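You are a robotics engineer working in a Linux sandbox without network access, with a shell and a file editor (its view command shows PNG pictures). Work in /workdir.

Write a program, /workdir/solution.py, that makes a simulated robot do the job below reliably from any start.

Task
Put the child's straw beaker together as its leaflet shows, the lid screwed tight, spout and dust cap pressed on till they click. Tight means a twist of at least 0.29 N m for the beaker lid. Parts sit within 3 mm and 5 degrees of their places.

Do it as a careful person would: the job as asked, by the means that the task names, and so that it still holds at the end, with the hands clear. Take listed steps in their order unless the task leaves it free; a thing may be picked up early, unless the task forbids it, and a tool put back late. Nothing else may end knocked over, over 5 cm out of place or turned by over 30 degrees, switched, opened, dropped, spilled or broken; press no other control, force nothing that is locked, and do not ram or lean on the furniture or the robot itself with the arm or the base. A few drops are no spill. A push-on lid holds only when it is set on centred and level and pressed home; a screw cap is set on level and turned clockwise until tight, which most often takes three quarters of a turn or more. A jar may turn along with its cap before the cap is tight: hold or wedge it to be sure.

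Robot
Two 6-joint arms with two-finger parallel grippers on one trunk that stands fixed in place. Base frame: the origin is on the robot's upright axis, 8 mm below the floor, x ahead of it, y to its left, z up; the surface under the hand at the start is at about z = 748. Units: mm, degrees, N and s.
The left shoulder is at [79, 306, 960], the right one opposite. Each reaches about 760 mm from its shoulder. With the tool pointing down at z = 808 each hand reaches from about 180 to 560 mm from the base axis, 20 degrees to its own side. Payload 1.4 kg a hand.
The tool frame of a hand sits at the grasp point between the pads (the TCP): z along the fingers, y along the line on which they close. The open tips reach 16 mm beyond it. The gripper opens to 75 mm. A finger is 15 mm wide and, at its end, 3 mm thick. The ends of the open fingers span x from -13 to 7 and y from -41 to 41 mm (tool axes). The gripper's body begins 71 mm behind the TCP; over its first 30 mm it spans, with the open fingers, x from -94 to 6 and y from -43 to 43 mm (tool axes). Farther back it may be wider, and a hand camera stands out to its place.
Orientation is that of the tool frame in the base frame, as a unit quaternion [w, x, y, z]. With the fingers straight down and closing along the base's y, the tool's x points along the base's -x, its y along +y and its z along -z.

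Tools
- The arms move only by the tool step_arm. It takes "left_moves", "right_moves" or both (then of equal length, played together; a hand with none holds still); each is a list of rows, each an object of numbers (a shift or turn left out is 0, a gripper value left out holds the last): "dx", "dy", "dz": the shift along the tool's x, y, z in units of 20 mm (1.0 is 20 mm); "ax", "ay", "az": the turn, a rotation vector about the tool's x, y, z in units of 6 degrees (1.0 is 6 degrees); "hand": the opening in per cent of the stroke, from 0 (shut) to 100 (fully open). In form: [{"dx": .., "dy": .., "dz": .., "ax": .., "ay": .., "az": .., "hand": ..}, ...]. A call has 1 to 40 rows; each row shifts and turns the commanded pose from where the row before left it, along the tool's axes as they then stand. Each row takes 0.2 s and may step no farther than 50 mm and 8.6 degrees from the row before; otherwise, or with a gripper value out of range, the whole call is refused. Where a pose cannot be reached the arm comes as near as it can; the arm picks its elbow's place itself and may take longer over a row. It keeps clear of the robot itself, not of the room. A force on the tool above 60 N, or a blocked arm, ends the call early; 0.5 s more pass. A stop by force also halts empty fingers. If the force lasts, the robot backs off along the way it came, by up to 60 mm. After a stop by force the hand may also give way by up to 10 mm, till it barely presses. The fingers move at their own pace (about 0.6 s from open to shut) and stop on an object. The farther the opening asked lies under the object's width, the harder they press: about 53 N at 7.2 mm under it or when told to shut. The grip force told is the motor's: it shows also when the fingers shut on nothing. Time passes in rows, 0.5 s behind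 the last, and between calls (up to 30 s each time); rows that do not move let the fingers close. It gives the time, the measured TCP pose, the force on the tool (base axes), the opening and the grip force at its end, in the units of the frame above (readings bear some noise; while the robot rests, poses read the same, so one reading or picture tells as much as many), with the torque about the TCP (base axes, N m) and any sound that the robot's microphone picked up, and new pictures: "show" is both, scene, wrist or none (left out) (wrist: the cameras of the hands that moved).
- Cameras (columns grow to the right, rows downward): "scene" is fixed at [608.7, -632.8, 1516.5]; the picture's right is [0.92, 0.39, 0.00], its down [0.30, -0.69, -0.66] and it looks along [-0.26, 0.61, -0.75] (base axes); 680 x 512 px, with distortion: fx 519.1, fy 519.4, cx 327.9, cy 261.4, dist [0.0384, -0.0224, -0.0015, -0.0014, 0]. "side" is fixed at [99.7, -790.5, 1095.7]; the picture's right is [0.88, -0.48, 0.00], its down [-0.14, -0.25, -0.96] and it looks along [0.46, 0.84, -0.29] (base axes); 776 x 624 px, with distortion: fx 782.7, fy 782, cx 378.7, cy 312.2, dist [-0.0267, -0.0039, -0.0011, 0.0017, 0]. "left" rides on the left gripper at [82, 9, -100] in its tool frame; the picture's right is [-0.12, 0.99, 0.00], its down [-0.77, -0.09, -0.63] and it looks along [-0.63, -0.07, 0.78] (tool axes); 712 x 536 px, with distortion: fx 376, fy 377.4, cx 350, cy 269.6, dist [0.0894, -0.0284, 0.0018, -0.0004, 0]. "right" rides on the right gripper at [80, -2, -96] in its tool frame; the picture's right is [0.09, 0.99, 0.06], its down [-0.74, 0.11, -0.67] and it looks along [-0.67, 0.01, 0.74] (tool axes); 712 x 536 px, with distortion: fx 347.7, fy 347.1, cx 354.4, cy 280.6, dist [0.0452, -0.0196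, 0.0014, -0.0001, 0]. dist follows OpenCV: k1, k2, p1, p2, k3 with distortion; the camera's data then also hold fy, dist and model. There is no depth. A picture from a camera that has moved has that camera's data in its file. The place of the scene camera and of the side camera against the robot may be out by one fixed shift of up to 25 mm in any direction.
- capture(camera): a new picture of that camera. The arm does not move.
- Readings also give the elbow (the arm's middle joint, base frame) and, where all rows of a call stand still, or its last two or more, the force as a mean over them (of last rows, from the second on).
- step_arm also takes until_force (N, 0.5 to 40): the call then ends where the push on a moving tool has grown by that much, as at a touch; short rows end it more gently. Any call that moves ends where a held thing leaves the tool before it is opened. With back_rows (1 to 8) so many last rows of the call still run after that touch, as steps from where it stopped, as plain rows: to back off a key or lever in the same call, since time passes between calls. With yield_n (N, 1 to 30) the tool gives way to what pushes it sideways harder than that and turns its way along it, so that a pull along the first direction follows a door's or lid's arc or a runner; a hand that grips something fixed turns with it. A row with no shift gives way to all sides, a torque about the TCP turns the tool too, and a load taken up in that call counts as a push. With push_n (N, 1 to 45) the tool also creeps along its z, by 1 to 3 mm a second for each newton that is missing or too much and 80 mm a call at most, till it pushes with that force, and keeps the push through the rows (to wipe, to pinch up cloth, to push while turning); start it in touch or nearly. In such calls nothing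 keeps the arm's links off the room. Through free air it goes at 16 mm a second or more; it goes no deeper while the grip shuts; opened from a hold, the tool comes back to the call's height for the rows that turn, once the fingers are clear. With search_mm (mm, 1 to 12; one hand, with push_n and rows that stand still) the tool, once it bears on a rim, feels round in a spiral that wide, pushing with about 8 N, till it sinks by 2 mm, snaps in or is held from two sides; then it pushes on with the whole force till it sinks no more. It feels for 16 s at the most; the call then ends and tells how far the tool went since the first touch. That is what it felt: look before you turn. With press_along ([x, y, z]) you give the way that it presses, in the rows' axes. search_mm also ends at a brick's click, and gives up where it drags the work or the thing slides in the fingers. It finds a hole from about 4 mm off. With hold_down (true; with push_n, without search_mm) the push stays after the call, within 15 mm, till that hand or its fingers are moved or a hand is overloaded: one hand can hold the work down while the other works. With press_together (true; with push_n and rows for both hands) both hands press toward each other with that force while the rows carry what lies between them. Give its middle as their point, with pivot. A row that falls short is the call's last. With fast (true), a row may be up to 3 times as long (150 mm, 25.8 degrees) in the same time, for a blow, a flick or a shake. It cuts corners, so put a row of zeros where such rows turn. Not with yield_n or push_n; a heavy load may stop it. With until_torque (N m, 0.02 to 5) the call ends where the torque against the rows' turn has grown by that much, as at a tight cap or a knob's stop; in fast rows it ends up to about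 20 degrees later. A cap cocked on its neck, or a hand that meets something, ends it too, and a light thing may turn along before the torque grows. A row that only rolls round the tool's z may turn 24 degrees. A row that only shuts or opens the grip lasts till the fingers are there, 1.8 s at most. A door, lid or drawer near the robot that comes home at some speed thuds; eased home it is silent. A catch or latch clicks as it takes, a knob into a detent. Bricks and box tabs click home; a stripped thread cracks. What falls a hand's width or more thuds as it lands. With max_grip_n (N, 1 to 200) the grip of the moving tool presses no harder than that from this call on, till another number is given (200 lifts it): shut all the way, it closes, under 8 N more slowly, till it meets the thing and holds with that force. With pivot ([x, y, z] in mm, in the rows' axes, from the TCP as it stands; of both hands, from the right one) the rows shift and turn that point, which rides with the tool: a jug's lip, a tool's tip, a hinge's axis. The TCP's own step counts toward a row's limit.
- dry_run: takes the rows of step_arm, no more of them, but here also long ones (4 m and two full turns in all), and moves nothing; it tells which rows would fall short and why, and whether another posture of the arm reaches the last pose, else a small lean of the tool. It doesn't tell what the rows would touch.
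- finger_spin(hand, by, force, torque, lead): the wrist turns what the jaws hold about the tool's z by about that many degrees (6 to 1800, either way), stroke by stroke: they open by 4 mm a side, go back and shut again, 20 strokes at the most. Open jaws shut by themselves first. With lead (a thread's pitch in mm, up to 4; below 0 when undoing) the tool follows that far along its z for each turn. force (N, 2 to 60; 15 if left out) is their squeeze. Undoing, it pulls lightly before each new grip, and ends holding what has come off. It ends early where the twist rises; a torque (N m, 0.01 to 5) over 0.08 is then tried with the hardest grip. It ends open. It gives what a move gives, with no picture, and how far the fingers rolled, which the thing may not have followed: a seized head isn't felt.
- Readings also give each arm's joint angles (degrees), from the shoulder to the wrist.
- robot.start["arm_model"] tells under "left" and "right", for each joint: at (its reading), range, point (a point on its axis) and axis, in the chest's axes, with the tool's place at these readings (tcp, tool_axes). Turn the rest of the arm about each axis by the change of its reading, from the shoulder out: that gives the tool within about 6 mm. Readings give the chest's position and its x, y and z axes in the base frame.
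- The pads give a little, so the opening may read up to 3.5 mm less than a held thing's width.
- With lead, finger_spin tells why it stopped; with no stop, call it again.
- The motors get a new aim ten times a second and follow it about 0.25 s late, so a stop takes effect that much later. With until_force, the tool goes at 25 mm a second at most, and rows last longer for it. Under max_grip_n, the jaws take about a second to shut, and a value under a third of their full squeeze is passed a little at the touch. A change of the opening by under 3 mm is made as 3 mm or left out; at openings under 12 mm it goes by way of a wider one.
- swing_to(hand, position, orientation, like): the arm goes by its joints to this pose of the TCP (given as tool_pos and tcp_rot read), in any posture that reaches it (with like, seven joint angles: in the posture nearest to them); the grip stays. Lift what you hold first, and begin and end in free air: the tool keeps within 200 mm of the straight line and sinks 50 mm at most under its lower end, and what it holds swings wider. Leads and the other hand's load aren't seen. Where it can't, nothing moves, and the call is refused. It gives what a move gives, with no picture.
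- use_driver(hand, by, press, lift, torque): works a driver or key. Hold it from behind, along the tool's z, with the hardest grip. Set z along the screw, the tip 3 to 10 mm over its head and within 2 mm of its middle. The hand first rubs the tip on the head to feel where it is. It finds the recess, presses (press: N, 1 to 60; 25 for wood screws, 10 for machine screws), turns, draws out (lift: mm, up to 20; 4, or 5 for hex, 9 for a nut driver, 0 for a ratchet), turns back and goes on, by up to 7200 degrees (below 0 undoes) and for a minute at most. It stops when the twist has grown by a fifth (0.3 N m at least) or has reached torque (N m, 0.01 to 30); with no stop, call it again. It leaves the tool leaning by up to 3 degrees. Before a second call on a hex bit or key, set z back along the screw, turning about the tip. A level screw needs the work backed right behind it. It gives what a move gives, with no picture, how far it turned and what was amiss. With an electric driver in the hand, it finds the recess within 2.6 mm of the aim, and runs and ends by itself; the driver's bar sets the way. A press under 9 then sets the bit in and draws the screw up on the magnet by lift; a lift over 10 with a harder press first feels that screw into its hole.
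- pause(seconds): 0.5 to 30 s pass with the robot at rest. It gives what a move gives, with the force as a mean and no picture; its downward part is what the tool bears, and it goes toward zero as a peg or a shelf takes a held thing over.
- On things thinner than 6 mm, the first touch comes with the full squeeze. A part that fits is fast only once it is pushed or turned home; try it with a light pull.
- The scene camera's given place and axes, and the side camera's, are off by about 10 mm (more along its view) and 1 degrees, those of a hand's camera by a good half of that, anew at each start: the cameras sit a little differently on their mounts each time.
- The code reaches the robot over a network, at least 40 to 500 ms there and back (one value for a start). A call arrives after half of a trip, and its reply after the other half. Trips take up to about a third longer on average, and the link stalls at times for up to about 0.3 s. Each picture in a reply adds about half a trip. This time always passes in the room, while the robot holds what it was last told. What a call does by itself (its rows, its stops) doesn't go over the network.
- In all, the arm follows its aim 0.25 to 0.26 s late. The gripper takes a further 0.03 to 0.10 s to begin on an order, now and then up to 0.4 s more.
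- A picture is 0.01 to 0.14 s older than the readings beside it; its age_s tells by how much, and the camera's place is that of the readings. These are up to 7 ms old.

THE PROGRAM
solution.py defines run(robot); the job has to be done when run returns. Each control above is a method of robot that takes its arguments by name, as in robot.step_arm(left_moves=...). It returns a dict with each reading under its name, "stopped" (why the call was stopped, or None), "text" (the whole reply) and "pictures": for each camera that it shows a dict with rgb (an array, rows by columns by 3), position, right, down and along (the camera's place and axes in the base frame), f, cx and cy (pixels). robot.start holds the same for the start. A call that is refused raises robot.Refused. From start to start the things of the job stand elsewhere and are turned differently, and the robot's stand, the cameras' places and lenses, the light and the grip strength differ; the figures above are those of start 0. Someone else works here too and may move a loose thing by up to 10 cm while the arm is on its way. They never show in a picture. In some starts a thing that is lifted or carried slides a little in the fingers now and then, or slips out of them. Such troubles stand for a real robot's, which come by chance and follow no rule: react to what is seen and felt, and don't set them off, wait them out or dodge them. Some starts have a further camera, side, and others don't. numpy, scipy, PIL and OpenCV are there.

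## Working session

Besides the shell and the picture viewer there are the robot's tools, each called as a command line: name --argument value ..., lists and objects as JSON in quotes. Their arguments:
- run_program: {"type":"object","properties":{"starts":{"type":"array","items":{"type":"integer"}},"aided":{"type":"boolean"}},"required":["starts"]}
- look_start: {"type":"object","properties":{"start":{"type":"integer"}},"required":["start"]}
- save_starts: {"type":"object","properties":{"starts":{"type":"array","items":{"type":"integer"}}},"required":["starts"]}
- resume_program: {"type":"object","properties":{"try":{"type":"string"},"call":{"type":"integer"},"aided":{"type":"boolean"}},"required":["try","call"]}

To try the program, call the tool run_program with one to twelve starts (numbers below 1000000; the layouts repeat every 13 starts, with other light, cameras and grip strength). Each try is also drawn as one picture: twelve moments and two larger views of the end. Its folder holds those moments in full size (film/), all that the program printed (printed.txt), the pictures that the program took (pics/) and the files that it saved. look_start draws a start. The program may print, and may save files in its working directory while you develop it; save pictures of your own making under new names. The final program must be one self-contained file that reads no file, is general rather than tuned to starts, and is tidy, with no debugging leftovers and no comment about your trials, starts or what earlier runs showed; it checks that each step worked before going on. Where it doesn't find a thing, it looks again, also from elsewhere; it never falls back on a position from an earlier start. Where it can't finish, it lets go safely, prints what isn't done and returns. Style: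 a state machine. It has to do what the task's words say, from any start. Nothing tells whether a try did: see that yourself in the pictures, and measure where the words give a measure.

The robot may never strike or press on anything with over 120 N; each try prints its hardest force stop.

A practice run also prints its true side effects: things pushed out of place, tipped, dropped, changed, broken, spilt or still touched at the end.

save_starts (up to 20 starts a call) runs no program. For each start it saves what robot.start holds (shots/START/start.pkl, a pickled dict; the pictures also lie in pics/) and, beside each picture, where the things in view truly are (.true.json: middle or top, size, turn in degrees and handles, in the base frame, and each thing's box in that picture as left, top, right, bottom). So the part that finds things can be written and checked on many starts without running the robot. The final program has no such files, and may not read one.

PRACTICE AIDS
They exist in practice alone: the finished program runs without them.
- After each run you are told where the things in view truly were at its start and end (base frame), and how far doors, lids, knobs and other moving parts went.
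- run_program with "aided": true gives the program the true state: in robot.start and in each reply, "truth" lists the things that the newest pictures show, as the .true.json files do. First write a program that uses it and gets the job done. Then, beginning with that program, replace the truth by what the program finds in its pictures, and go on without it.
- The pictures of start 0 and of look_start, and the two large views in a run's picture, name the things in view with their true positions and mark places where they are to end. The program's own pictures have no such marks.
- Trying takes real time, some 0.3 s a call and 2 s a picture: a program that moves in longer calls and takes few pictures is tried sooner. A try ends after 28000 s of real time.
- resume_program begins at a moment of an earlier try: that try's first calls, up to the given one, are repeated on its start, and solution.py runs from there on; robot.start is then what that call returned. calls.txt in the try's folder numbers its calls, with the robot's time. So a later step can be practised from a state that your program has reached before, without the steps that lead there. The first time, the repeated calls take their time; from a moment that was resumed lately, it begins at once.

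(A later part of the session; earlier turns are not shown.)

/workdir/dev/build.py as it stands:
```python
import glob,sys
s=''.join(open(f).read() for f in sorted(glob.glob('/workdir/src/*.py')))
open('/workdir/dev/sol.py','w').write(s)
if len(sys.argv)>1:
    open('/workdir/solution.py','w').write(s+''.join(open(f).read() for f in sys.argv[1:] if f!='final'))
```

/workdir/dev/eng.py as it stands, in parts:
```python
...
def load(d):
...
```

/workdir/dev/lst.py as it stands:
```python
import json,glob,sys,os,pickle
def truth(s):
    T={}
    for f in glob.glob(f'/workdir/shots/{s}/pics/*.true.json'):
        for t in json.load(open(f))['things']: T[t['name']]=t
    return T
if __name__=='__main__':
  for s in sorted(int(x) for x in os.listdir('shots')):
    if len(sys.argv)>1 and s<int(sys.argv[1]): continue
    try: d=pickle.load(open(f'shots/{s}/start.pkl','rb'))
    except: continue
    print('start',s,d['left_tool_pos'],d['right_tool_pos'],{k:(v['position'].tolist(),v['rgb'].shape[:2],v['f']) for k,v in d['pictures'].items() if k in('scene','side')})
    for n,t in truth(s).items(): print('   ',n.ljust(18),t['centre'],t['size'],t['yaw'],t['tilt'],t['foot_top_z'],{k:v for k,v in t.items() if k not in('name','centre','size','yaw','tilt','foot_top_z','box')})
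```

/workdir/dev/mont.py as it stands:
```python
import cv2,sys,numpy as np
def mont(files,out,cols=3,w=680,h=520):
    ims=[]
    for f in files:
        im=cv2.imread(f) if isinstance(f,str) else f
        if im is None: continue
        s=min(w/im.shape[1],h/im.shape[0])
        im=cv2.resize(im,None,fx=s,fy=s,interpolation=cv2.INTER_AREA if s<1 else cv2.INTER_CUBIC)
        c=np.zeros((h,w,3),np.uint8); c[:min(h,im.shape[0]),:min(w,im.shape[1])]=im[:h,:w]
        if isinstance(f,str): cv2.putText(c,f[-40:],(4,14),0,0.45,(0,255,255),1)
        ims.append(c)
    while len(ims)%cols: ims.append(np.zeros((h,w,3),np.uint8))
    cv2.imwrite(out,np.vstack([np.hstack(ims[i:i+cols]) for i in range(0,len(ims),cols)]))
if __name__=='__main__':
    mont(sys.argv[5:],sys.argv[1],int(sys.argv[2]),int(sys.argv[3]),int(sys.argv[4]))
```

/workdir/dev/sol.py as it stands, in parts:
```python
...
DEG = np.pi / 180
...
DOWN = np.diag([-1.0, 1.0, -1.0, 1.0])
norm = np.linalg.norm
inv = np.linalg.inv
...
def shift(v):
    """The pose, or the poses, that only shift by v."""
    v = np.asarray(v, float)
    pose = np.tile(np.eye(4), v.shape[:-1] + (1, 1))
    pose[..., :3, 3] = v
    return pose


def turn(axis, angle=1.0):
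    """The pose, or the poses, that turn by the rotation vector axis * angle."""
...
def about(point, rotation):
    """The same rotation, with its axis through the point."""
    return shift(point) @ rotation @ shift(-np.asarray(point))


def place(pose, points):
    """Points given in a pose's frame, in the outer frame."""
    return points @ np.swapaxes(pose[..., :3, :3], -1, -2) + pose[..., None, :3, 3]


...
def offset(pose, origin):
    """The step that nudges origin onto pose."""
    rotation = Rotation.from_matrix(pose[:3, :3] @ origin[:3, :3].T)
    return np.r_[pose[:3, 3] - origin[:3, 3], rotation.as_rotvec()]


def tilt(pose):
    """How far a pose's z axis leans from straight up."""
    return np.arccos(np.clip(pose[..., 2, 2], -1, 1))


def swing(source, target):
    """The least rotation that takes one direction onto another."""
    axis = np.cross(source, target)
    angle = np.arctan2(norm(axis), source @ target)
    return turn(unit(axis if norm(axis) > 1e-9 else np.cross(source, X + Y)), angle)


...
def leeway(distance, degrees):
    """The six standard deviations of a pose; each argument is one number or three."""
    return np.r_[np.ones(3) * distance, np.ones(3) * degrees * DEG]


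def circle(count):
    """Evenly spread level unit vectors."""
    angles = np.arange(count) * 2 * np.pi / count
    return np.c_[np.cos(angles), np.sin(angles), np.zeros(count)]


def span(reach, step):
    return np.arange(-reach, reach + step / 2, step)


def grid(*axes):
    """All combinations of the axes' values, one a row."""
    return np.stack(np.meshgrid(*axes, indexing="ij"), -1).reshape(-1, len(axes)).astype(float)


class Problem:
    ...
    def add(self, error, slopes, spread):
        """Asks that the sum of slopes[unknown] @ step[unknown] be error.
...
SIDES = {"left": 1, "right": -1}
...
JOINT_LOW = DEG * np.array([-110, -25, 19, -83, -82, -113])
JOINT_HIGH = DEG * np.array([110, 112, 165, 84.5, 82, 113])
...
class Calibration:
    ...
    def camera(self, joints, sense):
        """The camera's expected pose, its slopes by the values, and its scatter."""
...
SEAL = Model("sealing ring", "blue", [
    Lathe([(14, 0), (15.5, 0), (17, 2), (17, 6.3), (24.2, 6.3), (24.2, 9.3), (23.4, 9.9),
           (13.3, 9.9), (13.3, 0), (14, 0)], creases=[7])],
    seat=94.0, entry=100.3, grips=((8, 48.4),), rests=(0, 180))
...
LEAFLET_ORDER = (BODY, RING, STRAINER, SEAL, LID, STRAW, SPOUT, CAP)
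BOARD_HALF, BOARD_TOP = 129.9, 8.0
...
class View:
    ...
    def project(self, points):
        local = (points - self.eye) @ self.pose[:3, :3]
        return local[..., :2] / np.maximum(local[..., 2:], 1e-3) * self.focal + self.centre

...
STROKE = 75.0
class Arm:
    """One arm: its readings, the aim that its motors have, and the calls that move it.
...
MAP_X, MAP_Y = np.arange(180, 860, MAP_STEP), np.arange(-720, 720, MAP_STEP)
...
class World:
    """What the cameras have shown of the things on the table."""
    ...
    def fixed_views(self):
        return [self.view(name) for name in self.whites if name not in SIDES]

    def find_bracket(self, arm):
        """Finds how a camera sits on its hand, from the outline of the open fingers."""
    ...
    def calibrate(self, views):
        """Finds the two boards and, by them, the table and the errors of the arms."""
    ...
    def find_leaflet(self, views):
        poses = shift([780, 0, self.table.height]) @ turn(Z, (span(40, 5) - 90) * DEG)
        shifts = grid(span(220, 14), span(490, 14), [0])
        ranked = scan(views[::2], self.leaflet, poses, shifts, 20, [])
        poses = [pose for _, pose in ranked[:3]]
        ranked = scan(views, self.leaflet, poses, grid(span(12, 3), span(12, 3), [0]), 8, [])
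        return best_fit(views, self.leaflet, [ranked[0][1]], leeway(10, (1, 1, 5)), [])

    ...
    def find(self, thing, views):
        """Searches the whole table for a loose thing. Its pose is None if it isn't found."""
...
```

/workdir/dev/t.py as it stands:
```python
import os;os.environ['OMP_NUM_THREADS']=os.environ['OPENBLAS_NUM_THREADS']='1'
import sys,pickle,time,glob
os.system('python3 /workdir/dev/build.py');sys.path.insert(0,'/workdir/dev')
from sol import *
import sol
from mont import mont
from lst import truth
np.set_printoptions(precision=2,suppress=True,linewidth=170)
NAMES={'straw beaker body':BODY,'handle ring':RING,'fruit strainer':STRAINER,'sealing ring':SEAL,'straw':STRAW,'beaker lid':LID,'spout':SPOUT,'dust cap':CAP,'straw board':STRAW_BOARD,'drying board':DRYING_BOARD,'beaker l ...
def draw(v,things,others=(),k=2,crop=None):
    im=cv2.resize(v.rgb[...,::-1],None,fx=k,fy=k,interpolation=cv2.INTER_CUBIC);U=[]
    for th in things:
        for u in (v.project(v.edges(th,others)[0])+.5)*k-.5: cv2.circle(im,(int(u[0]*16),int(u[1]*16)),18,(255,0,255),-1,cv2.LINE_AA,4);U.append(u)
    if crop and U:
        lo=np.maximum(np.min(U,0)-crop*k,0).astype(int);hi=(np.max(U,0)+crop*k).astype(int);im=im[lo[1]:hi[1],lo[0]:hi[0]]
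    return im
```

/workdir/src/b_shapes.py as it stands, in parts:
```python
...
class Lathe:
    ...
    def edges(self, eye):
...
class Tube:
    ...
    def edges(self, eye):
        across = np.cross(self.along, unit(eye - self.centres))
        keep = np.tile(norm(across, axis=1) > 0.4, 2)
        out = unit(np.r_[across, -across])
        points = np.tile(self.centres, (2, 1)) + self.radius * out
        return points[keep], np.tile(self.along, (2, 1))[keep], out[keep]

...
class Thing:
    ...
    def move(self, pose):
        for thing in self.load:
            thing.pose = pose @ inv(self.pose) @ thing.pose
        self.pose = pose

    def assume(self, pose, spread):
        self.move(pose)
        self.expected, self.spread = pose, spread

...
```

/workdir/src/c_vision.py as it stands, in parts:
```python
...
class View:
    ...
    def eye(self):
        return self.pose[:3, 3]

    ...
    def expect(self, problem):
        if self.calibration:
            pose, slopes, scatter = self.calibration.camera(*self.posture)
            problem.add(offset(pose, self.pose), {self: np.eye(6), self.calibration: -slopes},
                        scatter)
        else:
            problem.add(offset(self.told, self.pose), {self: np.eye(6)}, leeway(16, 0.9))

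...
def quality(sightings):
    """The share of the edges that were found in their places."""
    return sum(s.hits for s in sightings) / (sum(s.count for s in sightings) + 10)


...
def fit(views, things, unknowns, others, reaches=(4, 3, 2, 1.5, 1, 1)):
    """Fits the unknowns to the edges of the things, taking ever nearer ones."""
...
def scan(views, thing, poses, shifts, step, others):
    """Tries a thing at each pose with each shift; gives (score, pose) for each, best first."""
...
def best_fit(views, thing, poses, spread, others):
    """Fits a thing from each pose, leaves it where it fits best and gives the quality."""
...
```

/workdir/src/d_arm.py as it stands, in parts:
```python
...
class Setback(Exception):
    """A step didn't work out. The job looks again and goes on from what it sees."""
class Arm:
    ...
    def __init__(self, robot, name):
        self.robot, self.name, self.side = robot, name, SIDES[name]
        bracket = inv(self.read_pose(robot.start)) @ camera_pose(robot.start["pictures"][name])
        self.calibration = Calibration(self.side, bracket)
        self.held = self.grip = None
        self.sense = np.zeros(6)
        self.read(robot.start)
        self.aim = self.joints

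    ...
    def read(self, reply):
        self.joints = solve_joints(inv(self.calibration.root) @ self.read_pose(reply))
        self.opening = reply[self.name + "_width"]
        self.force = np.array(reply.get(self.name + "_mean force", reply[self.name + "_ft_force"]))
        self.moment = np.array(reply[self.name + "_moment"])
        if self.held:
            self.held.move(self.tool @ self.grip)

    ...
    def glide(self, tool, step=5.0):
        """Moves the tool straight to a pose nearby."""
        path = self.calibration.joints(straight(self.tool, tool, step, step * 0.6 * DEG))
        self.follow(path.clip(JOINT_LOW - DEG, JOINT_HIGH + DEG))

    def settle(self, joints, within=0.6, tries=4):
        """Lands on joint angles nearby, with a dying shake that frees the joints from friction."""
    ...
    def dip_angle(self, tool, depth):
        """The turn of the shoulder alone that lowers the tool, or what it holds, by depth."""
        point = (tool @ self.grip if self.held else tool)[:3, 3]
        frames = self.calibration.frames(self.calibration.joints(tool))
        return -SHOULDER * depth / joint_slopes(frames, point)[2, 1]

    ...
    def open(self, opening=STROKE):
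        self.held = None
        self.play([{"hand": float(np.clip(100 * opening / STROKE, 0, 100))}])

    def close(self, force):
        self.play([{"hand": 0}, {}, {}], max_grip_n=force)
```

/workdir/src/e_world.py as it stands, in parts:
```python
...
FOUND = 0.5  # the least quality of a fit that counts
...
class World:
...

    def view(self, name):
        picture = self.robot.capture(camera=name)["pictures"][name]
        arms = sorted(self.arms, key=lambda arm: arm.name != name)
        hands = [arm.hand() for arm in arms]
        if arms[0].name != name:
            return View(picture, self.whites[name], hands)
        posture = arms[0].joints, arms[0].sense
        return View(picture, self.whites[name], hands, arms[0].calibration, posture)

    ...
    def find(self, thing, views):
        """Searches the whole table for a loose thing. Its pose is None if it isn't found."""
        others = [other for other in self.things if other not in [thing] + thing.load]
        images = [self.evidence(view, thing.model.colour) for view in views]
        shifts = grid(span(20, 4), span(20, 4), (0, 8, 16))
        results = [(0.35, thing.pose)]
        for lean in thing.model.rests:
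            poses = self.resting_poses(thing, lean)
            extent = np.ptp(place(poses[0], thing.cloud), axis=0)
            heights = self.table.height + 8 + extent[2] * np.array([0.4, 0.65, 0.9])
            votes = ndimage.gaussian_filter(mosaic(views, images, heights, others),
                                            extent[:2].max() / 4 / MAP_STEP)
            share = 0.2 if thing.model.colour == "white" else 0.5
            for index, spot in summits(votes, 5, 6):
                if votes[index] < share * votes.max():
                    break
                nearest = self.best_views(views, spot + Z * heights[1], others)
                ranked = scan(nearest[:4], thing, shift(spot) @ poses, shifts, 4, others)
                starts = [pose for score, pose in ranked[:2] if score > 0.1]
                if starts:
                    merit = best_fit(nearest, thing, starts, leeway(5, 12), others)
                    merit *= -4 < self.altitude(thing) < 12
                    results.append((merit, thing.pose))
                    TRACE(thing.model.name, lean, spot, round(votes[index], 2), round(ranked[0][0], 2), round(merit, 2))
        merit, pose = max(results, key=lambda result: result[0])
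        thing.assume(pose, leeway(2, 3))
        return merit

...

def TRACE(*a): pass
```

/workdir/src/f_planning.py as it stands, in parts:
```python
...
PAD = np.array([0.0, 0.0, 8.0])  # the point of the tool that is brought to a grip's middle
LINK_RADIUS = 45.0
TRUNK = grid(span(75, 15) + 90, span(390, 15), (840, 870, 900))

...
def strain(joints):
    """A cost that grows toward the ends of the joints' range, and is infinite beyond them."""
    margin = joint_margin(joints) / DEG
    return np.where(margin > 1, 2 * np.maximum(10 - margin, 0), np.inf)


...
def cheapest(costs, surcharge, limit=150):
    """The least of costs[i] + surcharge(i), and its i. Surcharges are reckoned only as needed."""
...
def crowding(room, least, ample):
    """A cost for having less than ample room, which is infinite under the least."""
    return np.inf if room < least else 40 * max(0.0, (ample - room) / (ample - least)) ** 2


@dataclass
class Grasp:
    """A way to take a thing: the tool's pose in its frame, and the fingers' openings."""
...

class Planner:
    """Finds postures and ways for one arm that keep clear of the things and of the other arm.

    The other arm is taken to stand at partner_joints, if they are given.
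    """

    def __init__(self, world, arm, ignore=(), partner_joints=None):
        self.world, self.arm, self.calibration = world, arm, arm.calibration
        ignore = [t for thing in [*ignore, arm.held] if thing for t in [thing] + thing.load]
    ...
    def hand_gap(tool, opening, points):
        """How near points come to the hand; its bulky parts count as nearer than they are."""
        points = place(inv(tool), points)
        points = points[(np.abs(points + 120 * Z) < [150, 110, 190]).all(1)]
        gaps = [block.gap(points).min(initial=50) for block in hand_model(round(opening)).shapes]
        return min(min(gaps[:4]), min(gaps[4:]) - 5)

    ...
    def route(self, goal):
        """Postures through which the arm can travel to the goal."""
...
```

```bash
cd /workdir && python3 - <<'E'
p='/workdir/src/c_vision.py';s=open(p).read()
s=s.replace('''        if self.calibration:
            pose, slopes, scatter = self.calibration.camera(*self.posture)
            problem.add(offset(pose, self.pose), {self: np.eye(6), self.calibration: -slopes},
                        scatter)
''','''        if self.calibration:
            pose, slopes, scatter = self.calibration.camera(*self.posture)
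            problem.add(offset(pose, self.pose), {self: np.eye(6), self.calibration: -slopes},
                        scatter if self.calibration in problem.unknowns else leeway(2, 0.3))
''')
open(p,'w').write(s)
p='/workdir/src/e_world.py';s=open(p).read()
s=s.replace('''    def view(self, name):
''','''    def partner(self, arm):
        return self.arms[arm is self.arms[0]]

    def home(self, arm):
        """A posture that is high up and out of the other arm's way."""
        return arm.calibration.joints(shift([270, 400 * arm.side, 1030]) @ DOWN)

    def view(self, name):
''')
s=s.replace('''

def TRACE(*a): pass
''','''
    def track(self, thing, views, reach=(12, 12, 3), leans=(np.eye(4),), spread=leeway(3, 2)):
        """Fits a thing that should be near its pose. If it isn't seen there, the pose stays."""
        before = thing.pose
        poses = [about(thing.middle, lean) @ before for lean in leans]
        shifts = grid(*[span(distance, 1.5) for distance in reach])
        ranked = scan(views, thing, poses, shifts, 2.5, self.things)
        starts = [before] + [pose for _, pose in ranked[:2]]
        merit = best_fit(views, thing, starts, spread, self.things)
        TRACE("track", thing, views, merit, before)
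        if merit < FOUND:
            thing.assume(before, spread)
        return merit >= FOUND

    def track_held(self, arm, view):
        """Finds how a thing sits in the fingers, between which it may have slid and swivelled."""
        leans = turn(arm.tool[:3, 1], span(18, 3) * DEG)
        if not self.track(arm.held, [view], (6, 6, 6), leans, leeway(3, 4)):
            return False
        arm.grip = inv(arm.tool) @ arm.held.pose
        return True

    def compare(self, thing, views):
        """Fits a thing and the beaker together; the first view's pose is taken as right."""
        sightings = fit(views, [thing, self.body] + self.body.load, [thing, self.body] + views[1:],
                        self.things, (6, 4, 3, 2, 1.5, 1, 1))
        merits = [quality([s for s in sightings if s.thing is t]) for t in (thing, self.body)]
        TRACE("compare", thing, views, merits, sightings)
        return min(merits) >= FOUND


def TRACE(*a): pass


''')
s=s.replace("TRACE(thing.model.name, lean, spot, round(votes[index], 2), round(ranked[0][0], 2), round(merit, 2))","TRACE('find', thing, lean, spot, merit)")
open(p,'w').write(s)
p='/workdir/src/f_planning.py';s=open(p).read()
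a=s.index("@dataclass\nclass Grasp");b=s.index("class Planner")
s=s[:a]+'''def slant(tool):
    """A cost for a tool that doesn't point straight down."""
    return (tilt(tool @ DOWN) / DEG) ** 2 / 120


def grasps(thing):
    """The tool's poses, in a thing's frame, that take it by a round place; and widths and costs."""
    azimuths, pitches = grid(np.arange(0, 360, 10), span(150, 10)).T * DEG
    tools = turn(Z, azimuths) @ turn(Y, pitches) @ DOWN @ shift(-PAD)
    grips = np.array(thing.model.grips) * thing.scale
    ranks = np.repeat(np.arange(len(grips)), len(tools))
    return (np.vstack([shift([x, 0, height]) @ tools for x, height, _ in grips]),
            grips[ranks, 2], 25 * (ranks > 0))


@dataclass
class Pick:
    """A way to pick a thing up: the tool's pose in its frame, and the fingers' openings."""

    cost: float
    arm: Arm = None
    tool: np.ndarray = None
    width: float = 0.0
    opening: float = STROKE


'''+s[b:]
s=s.replace("LINK_RADIUS = 45.0\n","BACK = shift(-40 * Z)            # from a grasp to where the tool comes from and goes to\nLINK_RADIUS = 45.0\n")
s=s.rstrip()+'''

    def reach_costs(self, tools, lift):
        """What it costs the arm to take these poses, to back off from them and to lift."""
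        return slant(tools) + np.max([strain(self.calibration.joints(poses)) for poses in
                                      (tools, tools @ BACK, shift(lift * Z) @ tools)], 0)

    def placement(self, tool, opening, poses, lift):
        """Of some poses for a thing that is held by tool, the best to let it go at, and its cost."""
        tools = poses @ tool
        joints = self.calibration.joints(tools)
        costs = self.reach_costs(tools, lift) + 2 * np.abs(joints[:, 4:]).sum(1)
        cost, best = cheapest(costs, lambda i: crowding(self.room(joints[i], opening), 2, 10), 20)
        return cost, None if best is None else poses[best]

    def pick(self, thing, poses, lift):
        """The best way to pick a thing up so that it can be put at one of the poses."""
        local, widths, costs = grasps(thing)
        tools = thing.pose @ local
        costs = costs + self.reach_costs(tools, 25) + 40 * np.abs(tools[:, 2, 1])
        able = np.isfinite(costs)
        if able.any():
            costs[able] += self.reach_costs(poses @ local[able, None], lift).min(1)
        openings = {}

        def surcharge(i):
            way = [tools[i] @ shift(-back * Z) for back in (0, 15, 40)]
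            trials = []
            for opening in set(np.minimum(widths[i] + [26, 18, 10], STROKE)):
                room = min(min(self.room(self.calibration.joints(tool), opening),
                               self.hand_gap(tool, opening, place(thing.pose, thing.cloud)))
                           for tool in way)
                trials.append((crowding(room, 1.5, 10), -opening))
            cost, openings[i] = np.abs(min(trials))
            if np.isinf(cost) or np.isinf(self.placement(local[i], openings[i], poses, lift)[0]):
                return np.inf
            return cost

        cost, i = cheapest(costs, surcharge)
        return Pick(cost) if i is None else Pick(cost, self.arm, local[i], widths[i], openings[i])


'''
open(p,'w').write(s)
E
cat > dev/x.py <<'E'
from t import *
for s in (0,14,2,3,4,5,6,7,8,9,11,12):
    w,V=pickle.load(open(f'/workdir/dev/w{s}.pk','rb'))
    for a in w.arms: a.held=None;a.joints=w.home(a)
    b=w.body.pose[:3,3]
    P=np.vstack([place(t.pose,t.cloud) for t in w.things if t is not w.body])
    C=np.vstack([place(t.pose,grid((-1,1),(-1,1),[0])*BOARD_HALF*t.scale) for t in w.boards])
    hull=ConvexHull(C[:,:2]).equations
    S=grid(np.arange(250,600,5),np.arange(-300,400,5),[w.table.height])
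    ins=-(S[:,:2]@hull[:,:2].T+hull[:,2]).max(1)
    low=cKDTree(P[:,:2]).query(S[:,:2])[0];high=cKDTree(P[P[:,2]>w.table.height+30,:2]).query(S[:,:2])[0]
    R=np.array([norm(S[:,:2]-a.calibration.root[:2,3],axis=1) for a in w.arms])
    ok=(ins>40)&(low>42)&(high>100)
    i=np.where(ok,R.max(0),1e9).argmin()
    print(s,b[:2].round(),[round(norm(b[:2]-a.calibration.root[:2,3])) for a in w.arms],'spot',S[i,:2],R[:,i].round(),ok.sum(),w.home(w.arms[0])/DEG)
E
python3 dev/x.py
```

```text
0 [ 475. -131.] [598, 448] spot [410. -10.] [468. 455.] 1279 [20.04  2.71 91.73 88.83  2.55 21.88]
14 [534.  91.] [518, 614] spot [365.   0.] [428. 428.] 1215 [20.67  2.46 91.88 87.97  1.39 21.39]
2 [487. -75.] [569, 483] spot [410. -45.] [491. 433.] 1086 [22.64  2.4  91.87 85.87 -1.78 17.25]
3 [492. -78.] [574, 486] spot [390.   0.] [446. 446.] 1467 [22.05  0.05 93.86 85.67  1.3  20.74]
4 [ 515. -121.] [621, 489] spot [465. -10.] [510. 498.] 1261 [20.59  2.6  91.61 86.59  0.54 19.76]
5 [507.  29.] [523, 555] spot [435.   0.] [480. 480.] 585 [19.92  3.93 90.22 89.58  0.99 18.97]
6 [495. -82.] [578, 487] spot [360.  -5.] [428. 421.] 1433 [21.56  1.82 92.35 86.15 -0.85 18.8 ]
7 [474. 117.] [452, 587] spot [370.  40.] [405. 460.] 1033 [21.44  2.21 91.73 88.04 -0.24 16.05]
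8 [528.  87.] [514, 607] spot [385.   5.] [439. 446.] 1079 [20.52  3.1  91.16 87.02  0.51 20.37]
9 [427. 203.] [380, 623] spot [310. 115.] [311. 484.] 1166 [20.66  2.98 91.6  87.16  0.52 22.86]
11 [460. -83.] [554, 455] spot [395. -25.] [467. 433.] 1127 [21.19  0.43 93.36 83.04 -0.17 17.93]
12 [492. -84.] [578, 483] spot [410.   0.] [461. 461.] 1112 [21.99  1.51 92.42 84.21 -2.32 22.16]
```

```bash
cd /workdir && cat > src/g_job.py <<'E'
# ------------------------------------------------------------------------------------------------
# The job
# ------------------------------------------------------------------------------------------------

HEADINGS = turn(Z, np.arange(0, 360, 15) * DEG)
# The left hand's poses for looking over the table: x, y, z, heading, lean, sway and opening.
LOOKOUTS = ((290, 400, 1000, 0, -10, 0, 75), (270, 230, 1000, 0, -15, 0, 0),
            (330, 150, 1020, -35, 5, 0, 0), (420, 170, 980, -10, 10, 25, 75),
            (450, 300, 1000, 0, 15, 0, 0), (420, 420, 990, -60, 0, -15, 0),
            (380, 200, 1000, 50, 0, 10, 37), (330, 330, 1050, 0, 10, 0, 0))


class State(enum.Enum):
    SURVEY = enum.auto()    # calibrate the arms and find everything
    CHOOSE = enum.auto()    # take the leaflet's next part and plan for it
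    PICK = enum.auto()
    PUT_DOWN = enum.auto()  # put what is held on the table, nearer or another way up
    SET_ON = enum.auto()    # put what is held on the beaker
    SCREW = enum.auto()
    PRESS = enum.auto()
    CHECK = enum.auto()     # see that the part sits in its place
    RECOVER = enum.auto()   # after a setback: let go, draw back and look again
    GIVE_UP = enum.auto()
    END = enum.auto()


class Job:
    """The state machine. Each state is a method that gives the next state."""

    def __init__(self, robot):
        self.arms = [Arm(robot, name) for name in SIDES]
        self.world = World(robot, self.arms)
        self.body = self.world.body
        self.part = self.plan = self.places = None

    @property
    def arm(self):
        return self.plan.arm

    def travel(self, arm, joints):
        for stop in Planner(self.world, arm).route(joints):
            arm.travel(stop)

    def go_home(self, arm):
        if np.abs(self.world.home(arm) - arm.joints).max() > 2 * DEG:
            self.travel(arm, self.world.home(arm))
        if not arm.held and arm.opening < STROKE - 3:
            arm.open()

    def seat(self, part, above=0.0):
        return self.body.pose @ shift((part.model.seat * part.scale + above) * Z)

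    def survey(self):
        world, views = self.world, []
        for arm in self.arms:
            world.find_bracket(arm)
            arm.travel(world.home(arm))
        for arm in self.arms:
            for x, y, z, heading, lean, sway, opening in LOOKOUTS:
                tool = (shift([x, y * arm.side, z]) @ turn(Z, heading * arm.side * DEG)
                        @ turn(Y, -lean * DEG) @ turn(X, -sway * arm.side * DEG) @ DOWN)
                arm.travel(arm.calibration.joints(tool).clip(JOINT_LOW, JOINT_HIGH))
                arm.open(opening)
                views.append(world.view(arm.name))
            arm.travel(world.home(arm))
            arm.open()
        views += world.fixed_views()
        if not world.calibrate(views):
            raise Setback("the boards aren't seen")
        world.find_leaflet(views)
        for part in sorted(world.parts, key=lambda part: part.model.colour == "white"):
            world.find(part, views)
        things = [thing for thing in world.things if thing is not world.leaflet]
        unknowns = views + things + [world.table] + [arm.calibration for arm in self.arms]
        fit(views, things, unknowns, world.things, (2, 1, 1))
        return State.CHOOSE

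    def free_spots(self, thing, apart):
        """Places on the bare table between the boards, with the distance to the nearest thing."""
        world = self.world
        points = np.vstack([place(t.pose, t.cloud) for t in world.things if t is not thing])
        rim = ConvexHull(np.vstack([place(t.pose, t.cloud)[:, :2] for t in world.boards])).equations
        spots = grid(MAP_X, MAP_Y, [world.table.height])
        spots = spots[(spots[:, :2] @ rim[:, :2].T + rim[:, 2]).max(1) < -35]
        spots = spots[cKDTree(points[:, :2]).query(spots[:, :2])[0] > apart]
        tall = points[points[:, 2] > world.table.height + 30]
        return spots, cKDTree(tall[:, :2]).query(spots[:, :2])[0]

    def work_spot(self):
        """Where the beaker should stand: within both arms' reach, and well within one's."""
        spots, room = self.free_spots(self.body, 40)
        radii = np.sort([norm((spots - arm.calibration.root[:3, 3])[:, :2], axis=1)
                         for arm in self.arms], 0)
        costs = 3 * np.maximum(radii[0], 410) + radii[1] - 3 * np.minimum(room, 110)
        return spots[costs.argmin()]

    def plan_pick(self, thing, poses, lift):
        plans = [Planner(self.world, arm, [thing], self.world.home(self.world.partner(arm)))
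                 .pick(thing, poses, lift) for arm in self.arms]
        return min(plans, key=lambda plan: plan.cost)

    def choose(self):
        left = [part for part in self.world.parts[1:] if part not in self.body.load]
        if not left:
            return State.END
        if not self.body.load and norm(self.work_spot() - self.body.pose[:3, 3]) > 25:
            self.part, self.places, self.lift = self.body, shift(self.work_spot()) @ HEADINGS, 25
        else:
            self.part, model = left[0], left[0].model
            self.places = self.seat(self.part, model.drop) @ HEADINGS
            self.lift = self.top() + 20 - self.places[0, 2, 3]
        self.plan = self.plan_pick(self.part, self.places, self.lift)
        if np.isinf(self.plan.cost):
            raise Setback(f"the {self.part.model.name} can't be reached")
        return State.PICK

    def top(self):
        return max(place(t.pose, t.cloud)[:, 2].max() for t in [self.body] + self.body.load)

    def pick(self):
        world, arm, part, plan = self.world, self.arm, self.part, self.plan
        self.go_home(world.partner(arm))
        arm.open()
        self.travel(arm, arm.calibration.joints(part.pose @ plan.tool @ BACK))
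        if not world.track(part, [world.view(arm.name)]):
            raise Setback(f"the {part.model.name} isn't where it was")
        arm.open(plan.opening)
        arm.glide(part.pose @ plan.tool)
        if part.model is SEAL:
            arm.settle(arm.calibration.joints(part.pose @ plan.tool))
        TRACE("grasp", offset(inv(part.pose @ plan.tool) @ arm.tool, np.eye(4)))
        arm.close(part.model.squeeze)
        TRACE("width", arm.opening, plan.width)
        if not -8 < arm.opening - plan.width < 3:
            raise Setback(f"the fingers missed the {part.model.name}")
        grip = inv(arm.tool) @ part.pose
        arm.held, arm.grip = part, shift(-Y * (grip @ plan.tool)[1, 3]) @ grip
        arm.glide(shift(25 * Z) @ arm.tool)
        if not world.track_held(arm, world.view(arm.name)):
            raise Setback(f"the {part.model.name} isn't seen in the fingers")
        return State.PUT_DOWN if part is self.body else State.SET_ON

    def placement(self):
        planner = Planner(self.world, self.arm)
        cost, pose = planner.placement(inv(self.arm.grip), self.plan.opening, self.places, self.lift)
        if pose is None:
            raise Setback(f"the {self.part.model.name} can't be put in its place as it is held")
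        return pose

    def let_go(self):
        self.arm.open(self.plan.opening)
        self.arm.glide(self.arm.tool @ BACK)

    def put_down(self):
        arm = self.arm
        tool = self.placement() @ inv(arm.grip)
        self.travel(arm, arm.calibration.joints(shift(self.lift * Z) @ tool))
        arm.glide(shift(-2 * Z) @ tool, 3)
        self.let_go()
        if not self.world.track(self.part, [self.world.view(arm.name)]):
            raise Setback(f"the {self.part.model.name} isn't where it was put")
        return State.CHOOSE

    def aligned(self, height):
        """The tool's pose that has the held part on the beaker's axis, at a height over its foot."""
        part, axis = self.part.pose, self.body.pose[:3, 2]
        return (shift(self.body.pose[:3, 3] + height * axis) @ swing(part[:3, 2], axis)
                @ shift(-part[:3, 3]) @ self.arm.tool)

    def measure(self):
        """Looks with both hands' cameras; gives the held part's pose in the beaker's frame."""
        world, arm = self.world, self.arm
        views = [world.view(arm.name), world.view(world.partner(arm).name)]
        if not world.track_held(arm, views[0]):
            raise Setback(f"the {self.part.model.name} isn't seen in the fingers")
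        if not (world.track(self.body, views[:1], (6, 6, 3)) and world.compare(self.part, views)):
            raise Setback("the beaker isn't where it was")
        arm.grip = inv(arm.tool) @ self.part.pose
        relative = inv(self.body.pose) @ self.part.pose
        TRACE("relative", relative[:3, 3] - Z * self.part.model.entry * self.part.scale, relative[:2, 2] / DEG)
        return relative

    def set_on(self):
        world, arm, part = self.world, self.arm, self.part
        entry = part.model.entry * part.scale
        tool = shift(self.lift * Z) @ self.placement() @ inv(arm.grip)
        above, watcher = arm.calibration.joints(tool), world.partner(arm)
        sight = (tool @ arm.calibration.mount)[:3, 3] - self.body.middle
        lookout = Planner(world, watcher, partner_joints=above).lookout(self.body, sight, 25)
        self.travel(watcher, lookout)
        self.travel(arm, above)
        self.measure()
        for attempt in range(5):
            for correction in range(5):
                tool = self.aligned(entry)
                hover = arm.calibration.joints(tool) - arm.dip_angle(tool, 8)
                error = offset(arm.calibration.tool(hover) @ arm.grip, part.pose)
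                TRACE("error", error)
                if correction and norm(error[:2]) < 0.6:
                    break
                if norm(error[:3]) > 4:
                    arm.glide(arm.calibration.tool(hover))
                arm.settle(hover)
                self.measure()
            arm.dip(8 - error[2] + 6)
            relative = self.measure()
            if relative[2, 3] < entry - 2 and norm(relative[:2, 3]) < 2.5:
                break
            arm.dip(-10)
            self.measure()
        else:
            raise Setback(f"the {part.model.name} doesn't go on")
        arm.glide(self.aligned(part.model.seat * part.scale + part.model.drop), 3)
        self.measure()
        self.let_go()
        return State.CHECK

    def check(self):
        world, part = self.world, self.part
        views = [world.view(self.arm.name), world.view(world.partner(self.arm).name)]
        part.move(shift(-part.model.drop * Z) @ part.pose)
        self.body.load.append(part)
        world.track(self.body, views[:1])
        self.body.load.remove(part)
        part.assume(part.pose, leeway(3, 3))
        world.compare(part, views)
        relative = inv(self.seat(part)) @ part.pose
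        TRACE("seated", relative[:3, 3], relative[:2, 2] / DEG)
        self.body.load.append(part)
        part.carrier = self.body
        return State.CHOOSE


E
cat > dev/h.py <<'E'


# ---- development harness ----
import pickle, os, json, sys, time as _t
np.set_printoptions(precision=1, suppress=True, linewidth=170)
CFG = json.load(open('/workdir/dev/cfg.json'))
class Proxy:
    def __init__(s, robot): s.r = robot; s.start = robot.start; s.Refused = robot.Refused; s.n = 0; s.t = 0; s.log = open('log.pkl', 'wb'); s.keep('start', {}, robot.start)
    def keep(s, k, kw, r):
        q = dict(r); q['pictures'] = {c: {a: b for a, b in p.items() if a != 'rgb'} for c, p in (r.get('pictures') or {}).items()}
        pickle.dump((s.n, k, kw, q), s.log); s.log.flush(); s.last = r
    def __getattr__(s, k):
        if k.startswith('__'): raise AttributeError(k)
        def f(**kw):
            s.n += 1; r = getattr(s.r, k)(**kw); s.t = r.get('time', s.t); s.keep(k, kw, r)
            x = {a: b for a, b in r.items() if not a.startswith(('left_', 'right_', 'chest', 'left joints', 'right joints')) and a not in ('time', 'text', 'pictures', 'truth') and b is not None}
            if x: print('   !', s.n, str(x)[:260])
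            return r
        return f
def _draw(v, things, others, k=2):
    im = cv2.resize(v.rgb[..., ::-1], None, fx=k, fy=k, interpolation=cv2.INTER_CUBIC); U = []
    for th in things:
        for u in (v.project(v.edges(th, others)[0]) + .5) * k - .5: cv2.circle(im, (int(u[0] * 16), int(u[1] * 16)), 16, (255, 0, 255), -1, cv2.LINE_AA, 4); U.append(u)
    if U:
        lo = np.maximum(np.min(U, 0) - 40 * k, 0).astype(int); hi = (np.max(U, 0) + 40 * k).astype(int); im = im[lo[1]:hi[1], lo[0]:hi[0]]
    return im
NT = [0]
def TRACE(kind, *a):
    if kind == 'find': return
    if kind in ('track', 'compare'):
        th, views, merit = a[:3]; NT[0] += 1; w = JOB.world
        for i, v in enumerate(views):
            cv2.imwrite(f't{PX.n:03d}_{kind[0]}{th.model.name.split()[-1][:3]}{i}.jpg', _draw(v, [th] + th.load + ([w.body] + w.body.load) * (kind == 'compare'), w.things))
        print(f'     {PX.n} {kind} {th.model.name}', ' '.join(f'{m:.2f}' for m in np.ravel(merit)), offset(th.pose, a[3]) / leeway(1, 1) if kind == 'track' else '')
    else: print(f'    {PX.n} {kind}', *[x / leeway(1, 1) if np.shape(x) == (6,) else round(x, 2) if isinstance(x, float) else x for x in a])
class Pk(pickle.Pickler):
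    def persistent_id(s, o):
        if isinstance(o, Proxy): return 'PX'
        if isinstance(o, (Model, type)):
            for k, v in globals().items():
                if v is o: return k
class Un(pickle.Unpickler):
    def persistent_load(s, k): return globals()[k]
def begin(robot):
    global PX, JOB
    PX = Proxy(robot)
    if CFG.get('from'):
        JOB, name, PX.n = Un(open(CFG['from'], 'rb')).load(); return State[CFG.get('state', name)]
    JOB = Job(PX); return State.SURVEY
def note(state):
    with open(f'ck{PX.n:03d}_{state.name}.pk', 'wb') as f: Pk(f).dump((JOB, state.name, PX.n))
    p = JOB.plan
    print(f'== {PX.n} t={PX.t:.0f} {state.name}', *((JOB.part.model.name, p.arm.name, f'cost {p.cost:.0f} pitch {tilt(p.tool @ DOWN) / DEG:.0f} open {p.opening:.0f}', (p.arm.calibration.joints(JOB.part.pose @ p.tool) / DEG).round()) if state is State.PICK else ()), flush=True)
def run(robot):
    state = begin(robot)
    if CFG.get('exp'): return exec(open(CFG['exp']).read(), globals())
    for i in range(CFG.get('states', 999)):
        note(state)
        if state is State.END: break
        if len(JOB.body.load) >= CFG.get('load', 99): break
        try: state = getattr(JOB, state.name.lower())()
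        except Setback as e: print('SETBACK', e); break
    else: note(state)
E
echo '{"load":4}' > dev/cfg.json
cat > dev/x.py <<'E'
from t import *
for s in sys.argv[1:]:
    w,V=pickle.load(open(f'/workdir/dev/w{s}.pk','rb'))
    for a in w.arms: a.held=None;a.joints=w.home(a);a.opening=75
    for p,m in zip(w.parts,LEAFLET_ORDER): p.model=m
    j=Job.__new__(Job);j.world=w;j.arms=w.arms;j.body=w.body
    print(s,j.work_spot()[:2],end=': ')
    for k in range(8):
        t0=time.time()
        try:
            j.choose();p=j.plan;a=p.arm;t1=time.time()
            r=Planner(w,a).route(a.calibration.joints(j.part.pose@p.tool@BACK))
            print(f'{j.part.model.name[:5]} {a.name[0]} c{p.cost:.0f} p{tilt(p.tool@DOWN)/DEG:.0f} o{p.opening:.0f} r{len(r)} t{t1-t0:.0f}/{time.time()-t1:.0f}',end=' | ')
        except Setback as e: print(j.part.model.name[:5],'X',str(e)[-8:],end=' | ')
        if k==0: j.body.move(j.places[0])
        else: j.part.move(j.seat(j.part));j.body.load.append(j.part)
    print()
E
python3 dev/x.py 0 14 2 3 4 5 6 7 8 9 11 12
```

```text
0 [396. -64.]: beake r c1 p0 o74 r1 t1/0 | handl l c30 p40 o75 r2 t0/0 | fruit l c7 p20 o73 r2 t0/0 | seali l c7 p20 o73 r2 t1/0 | lid r c13 p0 o75 r2 t2/0 | straw r c2 p10 o41 r1 t0/0 | spout r c73 p60 o33 r1 t6/0 | dust  r c0 p0 o69 r2 t1/0 | 
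14 [356.  16.]: beake l c12 p20 o75 r2 t1/0 | handl l c54 p40 o75 r2 t1/0 | fruit l c0 p0 o75 r2 t0/0 | seali l c0 p0 o75 r2 t0/0 | lid r c9 p0 o75 r3 t4/1 | straw r c7 p20 o42 r2 t0/0 | spout r c81 p80 o35 r2 t0/0 | dust  r c2 p10 o72 r2 t0/0 | 
2 [404. -80.]: beake r c1 p0 o74 r1 t1/0 | handl l c13 p20 o75 r2 t2/0 | fruit l c6 p20 o73 r2 t0/0 | seali l c2 p10 o73 r2 t0/0 | lid r c3 p10 o75 r1 t0/0 | straw r c2 p10 o41 r1 t0/0 | spout X  reached | dust  r c0 p0 o69 r1 t1/0 | 
3 [388. -56.]: beake r c3 p0 o73 r2 t1/0 | handl l c10 p20 o75 r2 t1/0 | fruit l c47 p70 o72 r2 t0/0 | seali l c0 p0 o73 r2 t0/0 | lid r c10 p10 o75 r2 t5/0 | straw r c7 p20 o40 r2 t0/0 | spout X  reached | dust  r c2 p10 o68 r2 t0/0 | 
4 [ 428. -120.]: beake r c1 p0 o72 r1 t1/0 | handl X  reached | fruit l c15 p30 o71 r2 t0/0 | seali l c17 p30 o71 r2 t1/0 | lid r c16 p0 o75 r1 t6/0 | straw r c2 p10 o40 r1 t0/0 | spout r c83 p80 o32 r1 t3/0 | dust  r c0 p0 o67 r1 t0/0 | 
5 [428.  16.]: beake l c12 p20 o75 r2 t1/0 | handl l c67 p40 o27 r2 t2/1 | fruit l c6 p10 o75 r2 t0/0 | seali l c2 p10 o75 r2 t0/0 | lid r c11 p10 o75 r2 t5/0 | straw r c15 p30 o42 r2 t0/0 | spout r c70 p50 o35 r2 t2/0 | dust  r c7 p20 o72 r2 t0/0 | 
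6 [356. -16.]: beake r c2 p0 o75 r2 t1/0 | handl l c8 p0 o75 r2 t4/0 | fruit l c0 p0 o74 r2 t0/0 | seali l c0 p0 o74 r2 t0/0 | lid r c12 p0 o75 r3 t5/0 | straw r c6 p10 o41 r2 t0/0 | spout r c85 p80 o34 r2 t1/0 | dust  r c0 p0 o70 r2 t1/0 | 
7 [364.  40.]: beake l c2 p0 o74 r2 t1/0 | handl l c59 p50 o75 r2 t2/0 | fruit l c0 p0 o73 r2 t0/0 | seali l c0 p0 o74 r2 t1/0 | lid r c38 p30 o75 r3 t2/0 | straw r c7 p20 o41 r2 t0/0 | spout r c80 p80 o41 r2 t0/0 | dust  r c2 p10 o69 r2 t1/0 | 
8 [372.  32.]: beake l c7 p10 o72 r2 t1/0 | handl l c2 p0 o75 r2 t0/0 | fruit r c0 p0 o71 r1 t0/0 | seali l c0 p0 o71 r2 t1/1 | lid r c30 p20 o75 r2 t3/0 | straw r c7 p20 o40 r1 t0/0 | spout r c68 p60 o32 r1 t1/0 | dust  l c2 p10 o67 r2 t0/0 | 
9 [308. 112.]: beake l c6 p0 o75 r2 t3/0 | handl l c15 p10 o75 r2 t4/0 | fruit r c2 p10 o75 r2 t1/0 | seali l c0 p0 o75 r2 t1/0 | lid l c33 p30 o73 r2 t3/0 | straw r c7 p20 o42 r2 t0/0 | spout r c75 p70 o35 r2 t2/0 | dust  l c0 p0 o72 r2 t0/0 | 
11 [388. -56.]: beake r c1 p0 o74 r2 t1/0 | handl l c7 p10 o75 r1 t3/0 | fruit l c2 p10 o73 r1 t0/0 | seali l c0 p0 o73 r1 t1/0 | lid r c13 p0 o75 r2 t4/0 | straw r c2 p10 o41 r2 t0/0 | spout r c72 p50 o33 r2 t2/0 | dust  r c0 p0 o69 r2 t0/0 | 
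12 [396. -72.]: beake r c2 p0 o73 r2 t1/0 | handl l c27 p40 o75 r1 t1/0 | fruit l c4 p10 o72 r1 t1/0 | seali l c2 p10 o73 r1 t1/0 | lid r c14 p0 o75 r2 t5/0 | straw r c2 p10 o40 r2 t0/0 | spout r c79 p60 o33 r2 t3/0 | dust  r c0 p0 o68 r2 t0/0 | 
```

```bash
cd /workdir && python3 dev/build.py dev/h.py
```

```text
(no output)
```

run_program --starts '[11]'

```text
start 11: the program ran to its end; ended at 186 s after 89 calls; force stops 0; side effects: straw cup ring is still touched; picture: runs/009_start11/film.png
truly, at the start (base frame, mm): straw beaker body middle [468.0, -88.0, 780.0], turned 2.0 degrees; handle ring middle [555.0, 246.0, 764.0], turned 142.0 degrees; fruit strainer middle [394.0, 143.0, 765.0], turned 78.0 degrees; sealing ring middle [439.0, 81.0, 753.0], turned -150.0 degrees; straw middle [515.0, -437.0, 796.0], turned -108.0 degrees; beaker lid middle [388.0, -464.0, 756.0], turned -158.0 degrees; spout middle [563.0, -388.0, 752.0], turned -127.0 degrees; dust cap middle [326.0, -226.0, 756.0], turned -117.0 degrees; straw board middle [482.0, -353.0, 756.0], turned -99.0 degrees; drying board middle [500.0, 136.0, 765.0], turned -93.0 degrees
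truly, at the end (base frame, mm): straw beaker body middle [402.0, -70.0, 780.0], turned -41.0 degrees; handle ring middle [404.0, -72.0, 892.0], turned 59.0 degrees; fruit strainer middle [394.0, 143.0, 765.0], turned 78.0 degrees; sealing ring middle [439.0, 81.0, 753.0], turned -150.0 degrees; straw middle [515.0, -437.0, 796.0], turned -108.0 degrees; beaker lid middle [388.0, -464.0, 756.0], turned -158.0 degrees; spout middle [563.0, -388.0, 752.0], turned -127.0 degrees; dust cap middle [326.0, -226.0, 756.0], turned -117.0 degrees; straw board middle [482.0, -353.0, 756.0], turned -99.0 degrees; drying board middle [500.0, 136.0, 765.0], turned -93.0 degrees; beaker leaflet middle [779.0, -160.0, 865.0], turned -96.0 degrees
== 0 t=0 SURVEY
   ! 1 {'taken': ''}
   ! 3 {'taken': ''}
   ! 7 {'taken': ''}
   ! 10 {'taken': ''}
   ! 13 {'taken': ''}
   ! 16 {'taken': ''}
   ! 19 {'taken': ''}
   ! 22 {'taken': ''}
   ! 25 {'taken': ''}
   ! 28 {'taken': ''}
   ! 33 {'taken': ''}
   ! 36 {'taken': ''}
   ! 39 {'taken': ''}
   ! 42 {'taken': ''}
   ! 45 {'taken': ''}
   ! 48 {'taken': ''}
   ! 51 {'taken': ''}
   ! 54 {'taken': ''}
   ! 57 {'taken': ''}
   ! 58 {'taken': ''}
== 58 t=83 CHOOSE
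== 58 t=83 PICK beaker body right cost 2 pitch 0 open 73 [ 32.  55.  58.  65.  -0. -49.]
   ! 64 {'taken': ''}
     64 track beaker body 0.81 [ 0.4  0.2 -0.9 -0.1 -0.1  0. ]
    66 grasp [ 1.5 -0.1  1.6 -0.  -0.2  0.1]
    67 width 45.3 47.44
   ! 69 {'taken': ''}
     69 track beaker body 0.82 [-0.4 -0.2  0.3 -0.1 -0.   0. ]
== 69 t=132 PUT_DOWN
   ! 74 {'taken': ''}
     74 track beaker body 0.84 [  5.7 -10.3   1.1  -0.3   0.1   0. ]
== 74 t=142 CHOOSE
== 74 t=142 PICK handle ring left cost 7 pitch 10 open 75 [-12.  65.  47.  66.   6.  52.]
   ! 79 {'taken': ''}
     79 track handle ring 0.82 [ 7.1 -0.8  2.9  0.   0.2 -0. ]
    81 grasp [-2.6  3.8 -2.7 -1.  -0.8  0.2]
    82 width 59.2 59.63
   ! 84 {'taken': ''}
     84 track handle ring 0.80 [-1.7 -1.5  0.6 -2.8  1.7  0.5]
== 84 t=167 SET_ON
   ! 89 {'left hand out of reach, approached as far as the arm can': 'row 4 (row 4: the arm would meet the other arm; short by 11.0 mm and 1.0 degrees)'}
SETBACK the left arm stopped: out of reach
```

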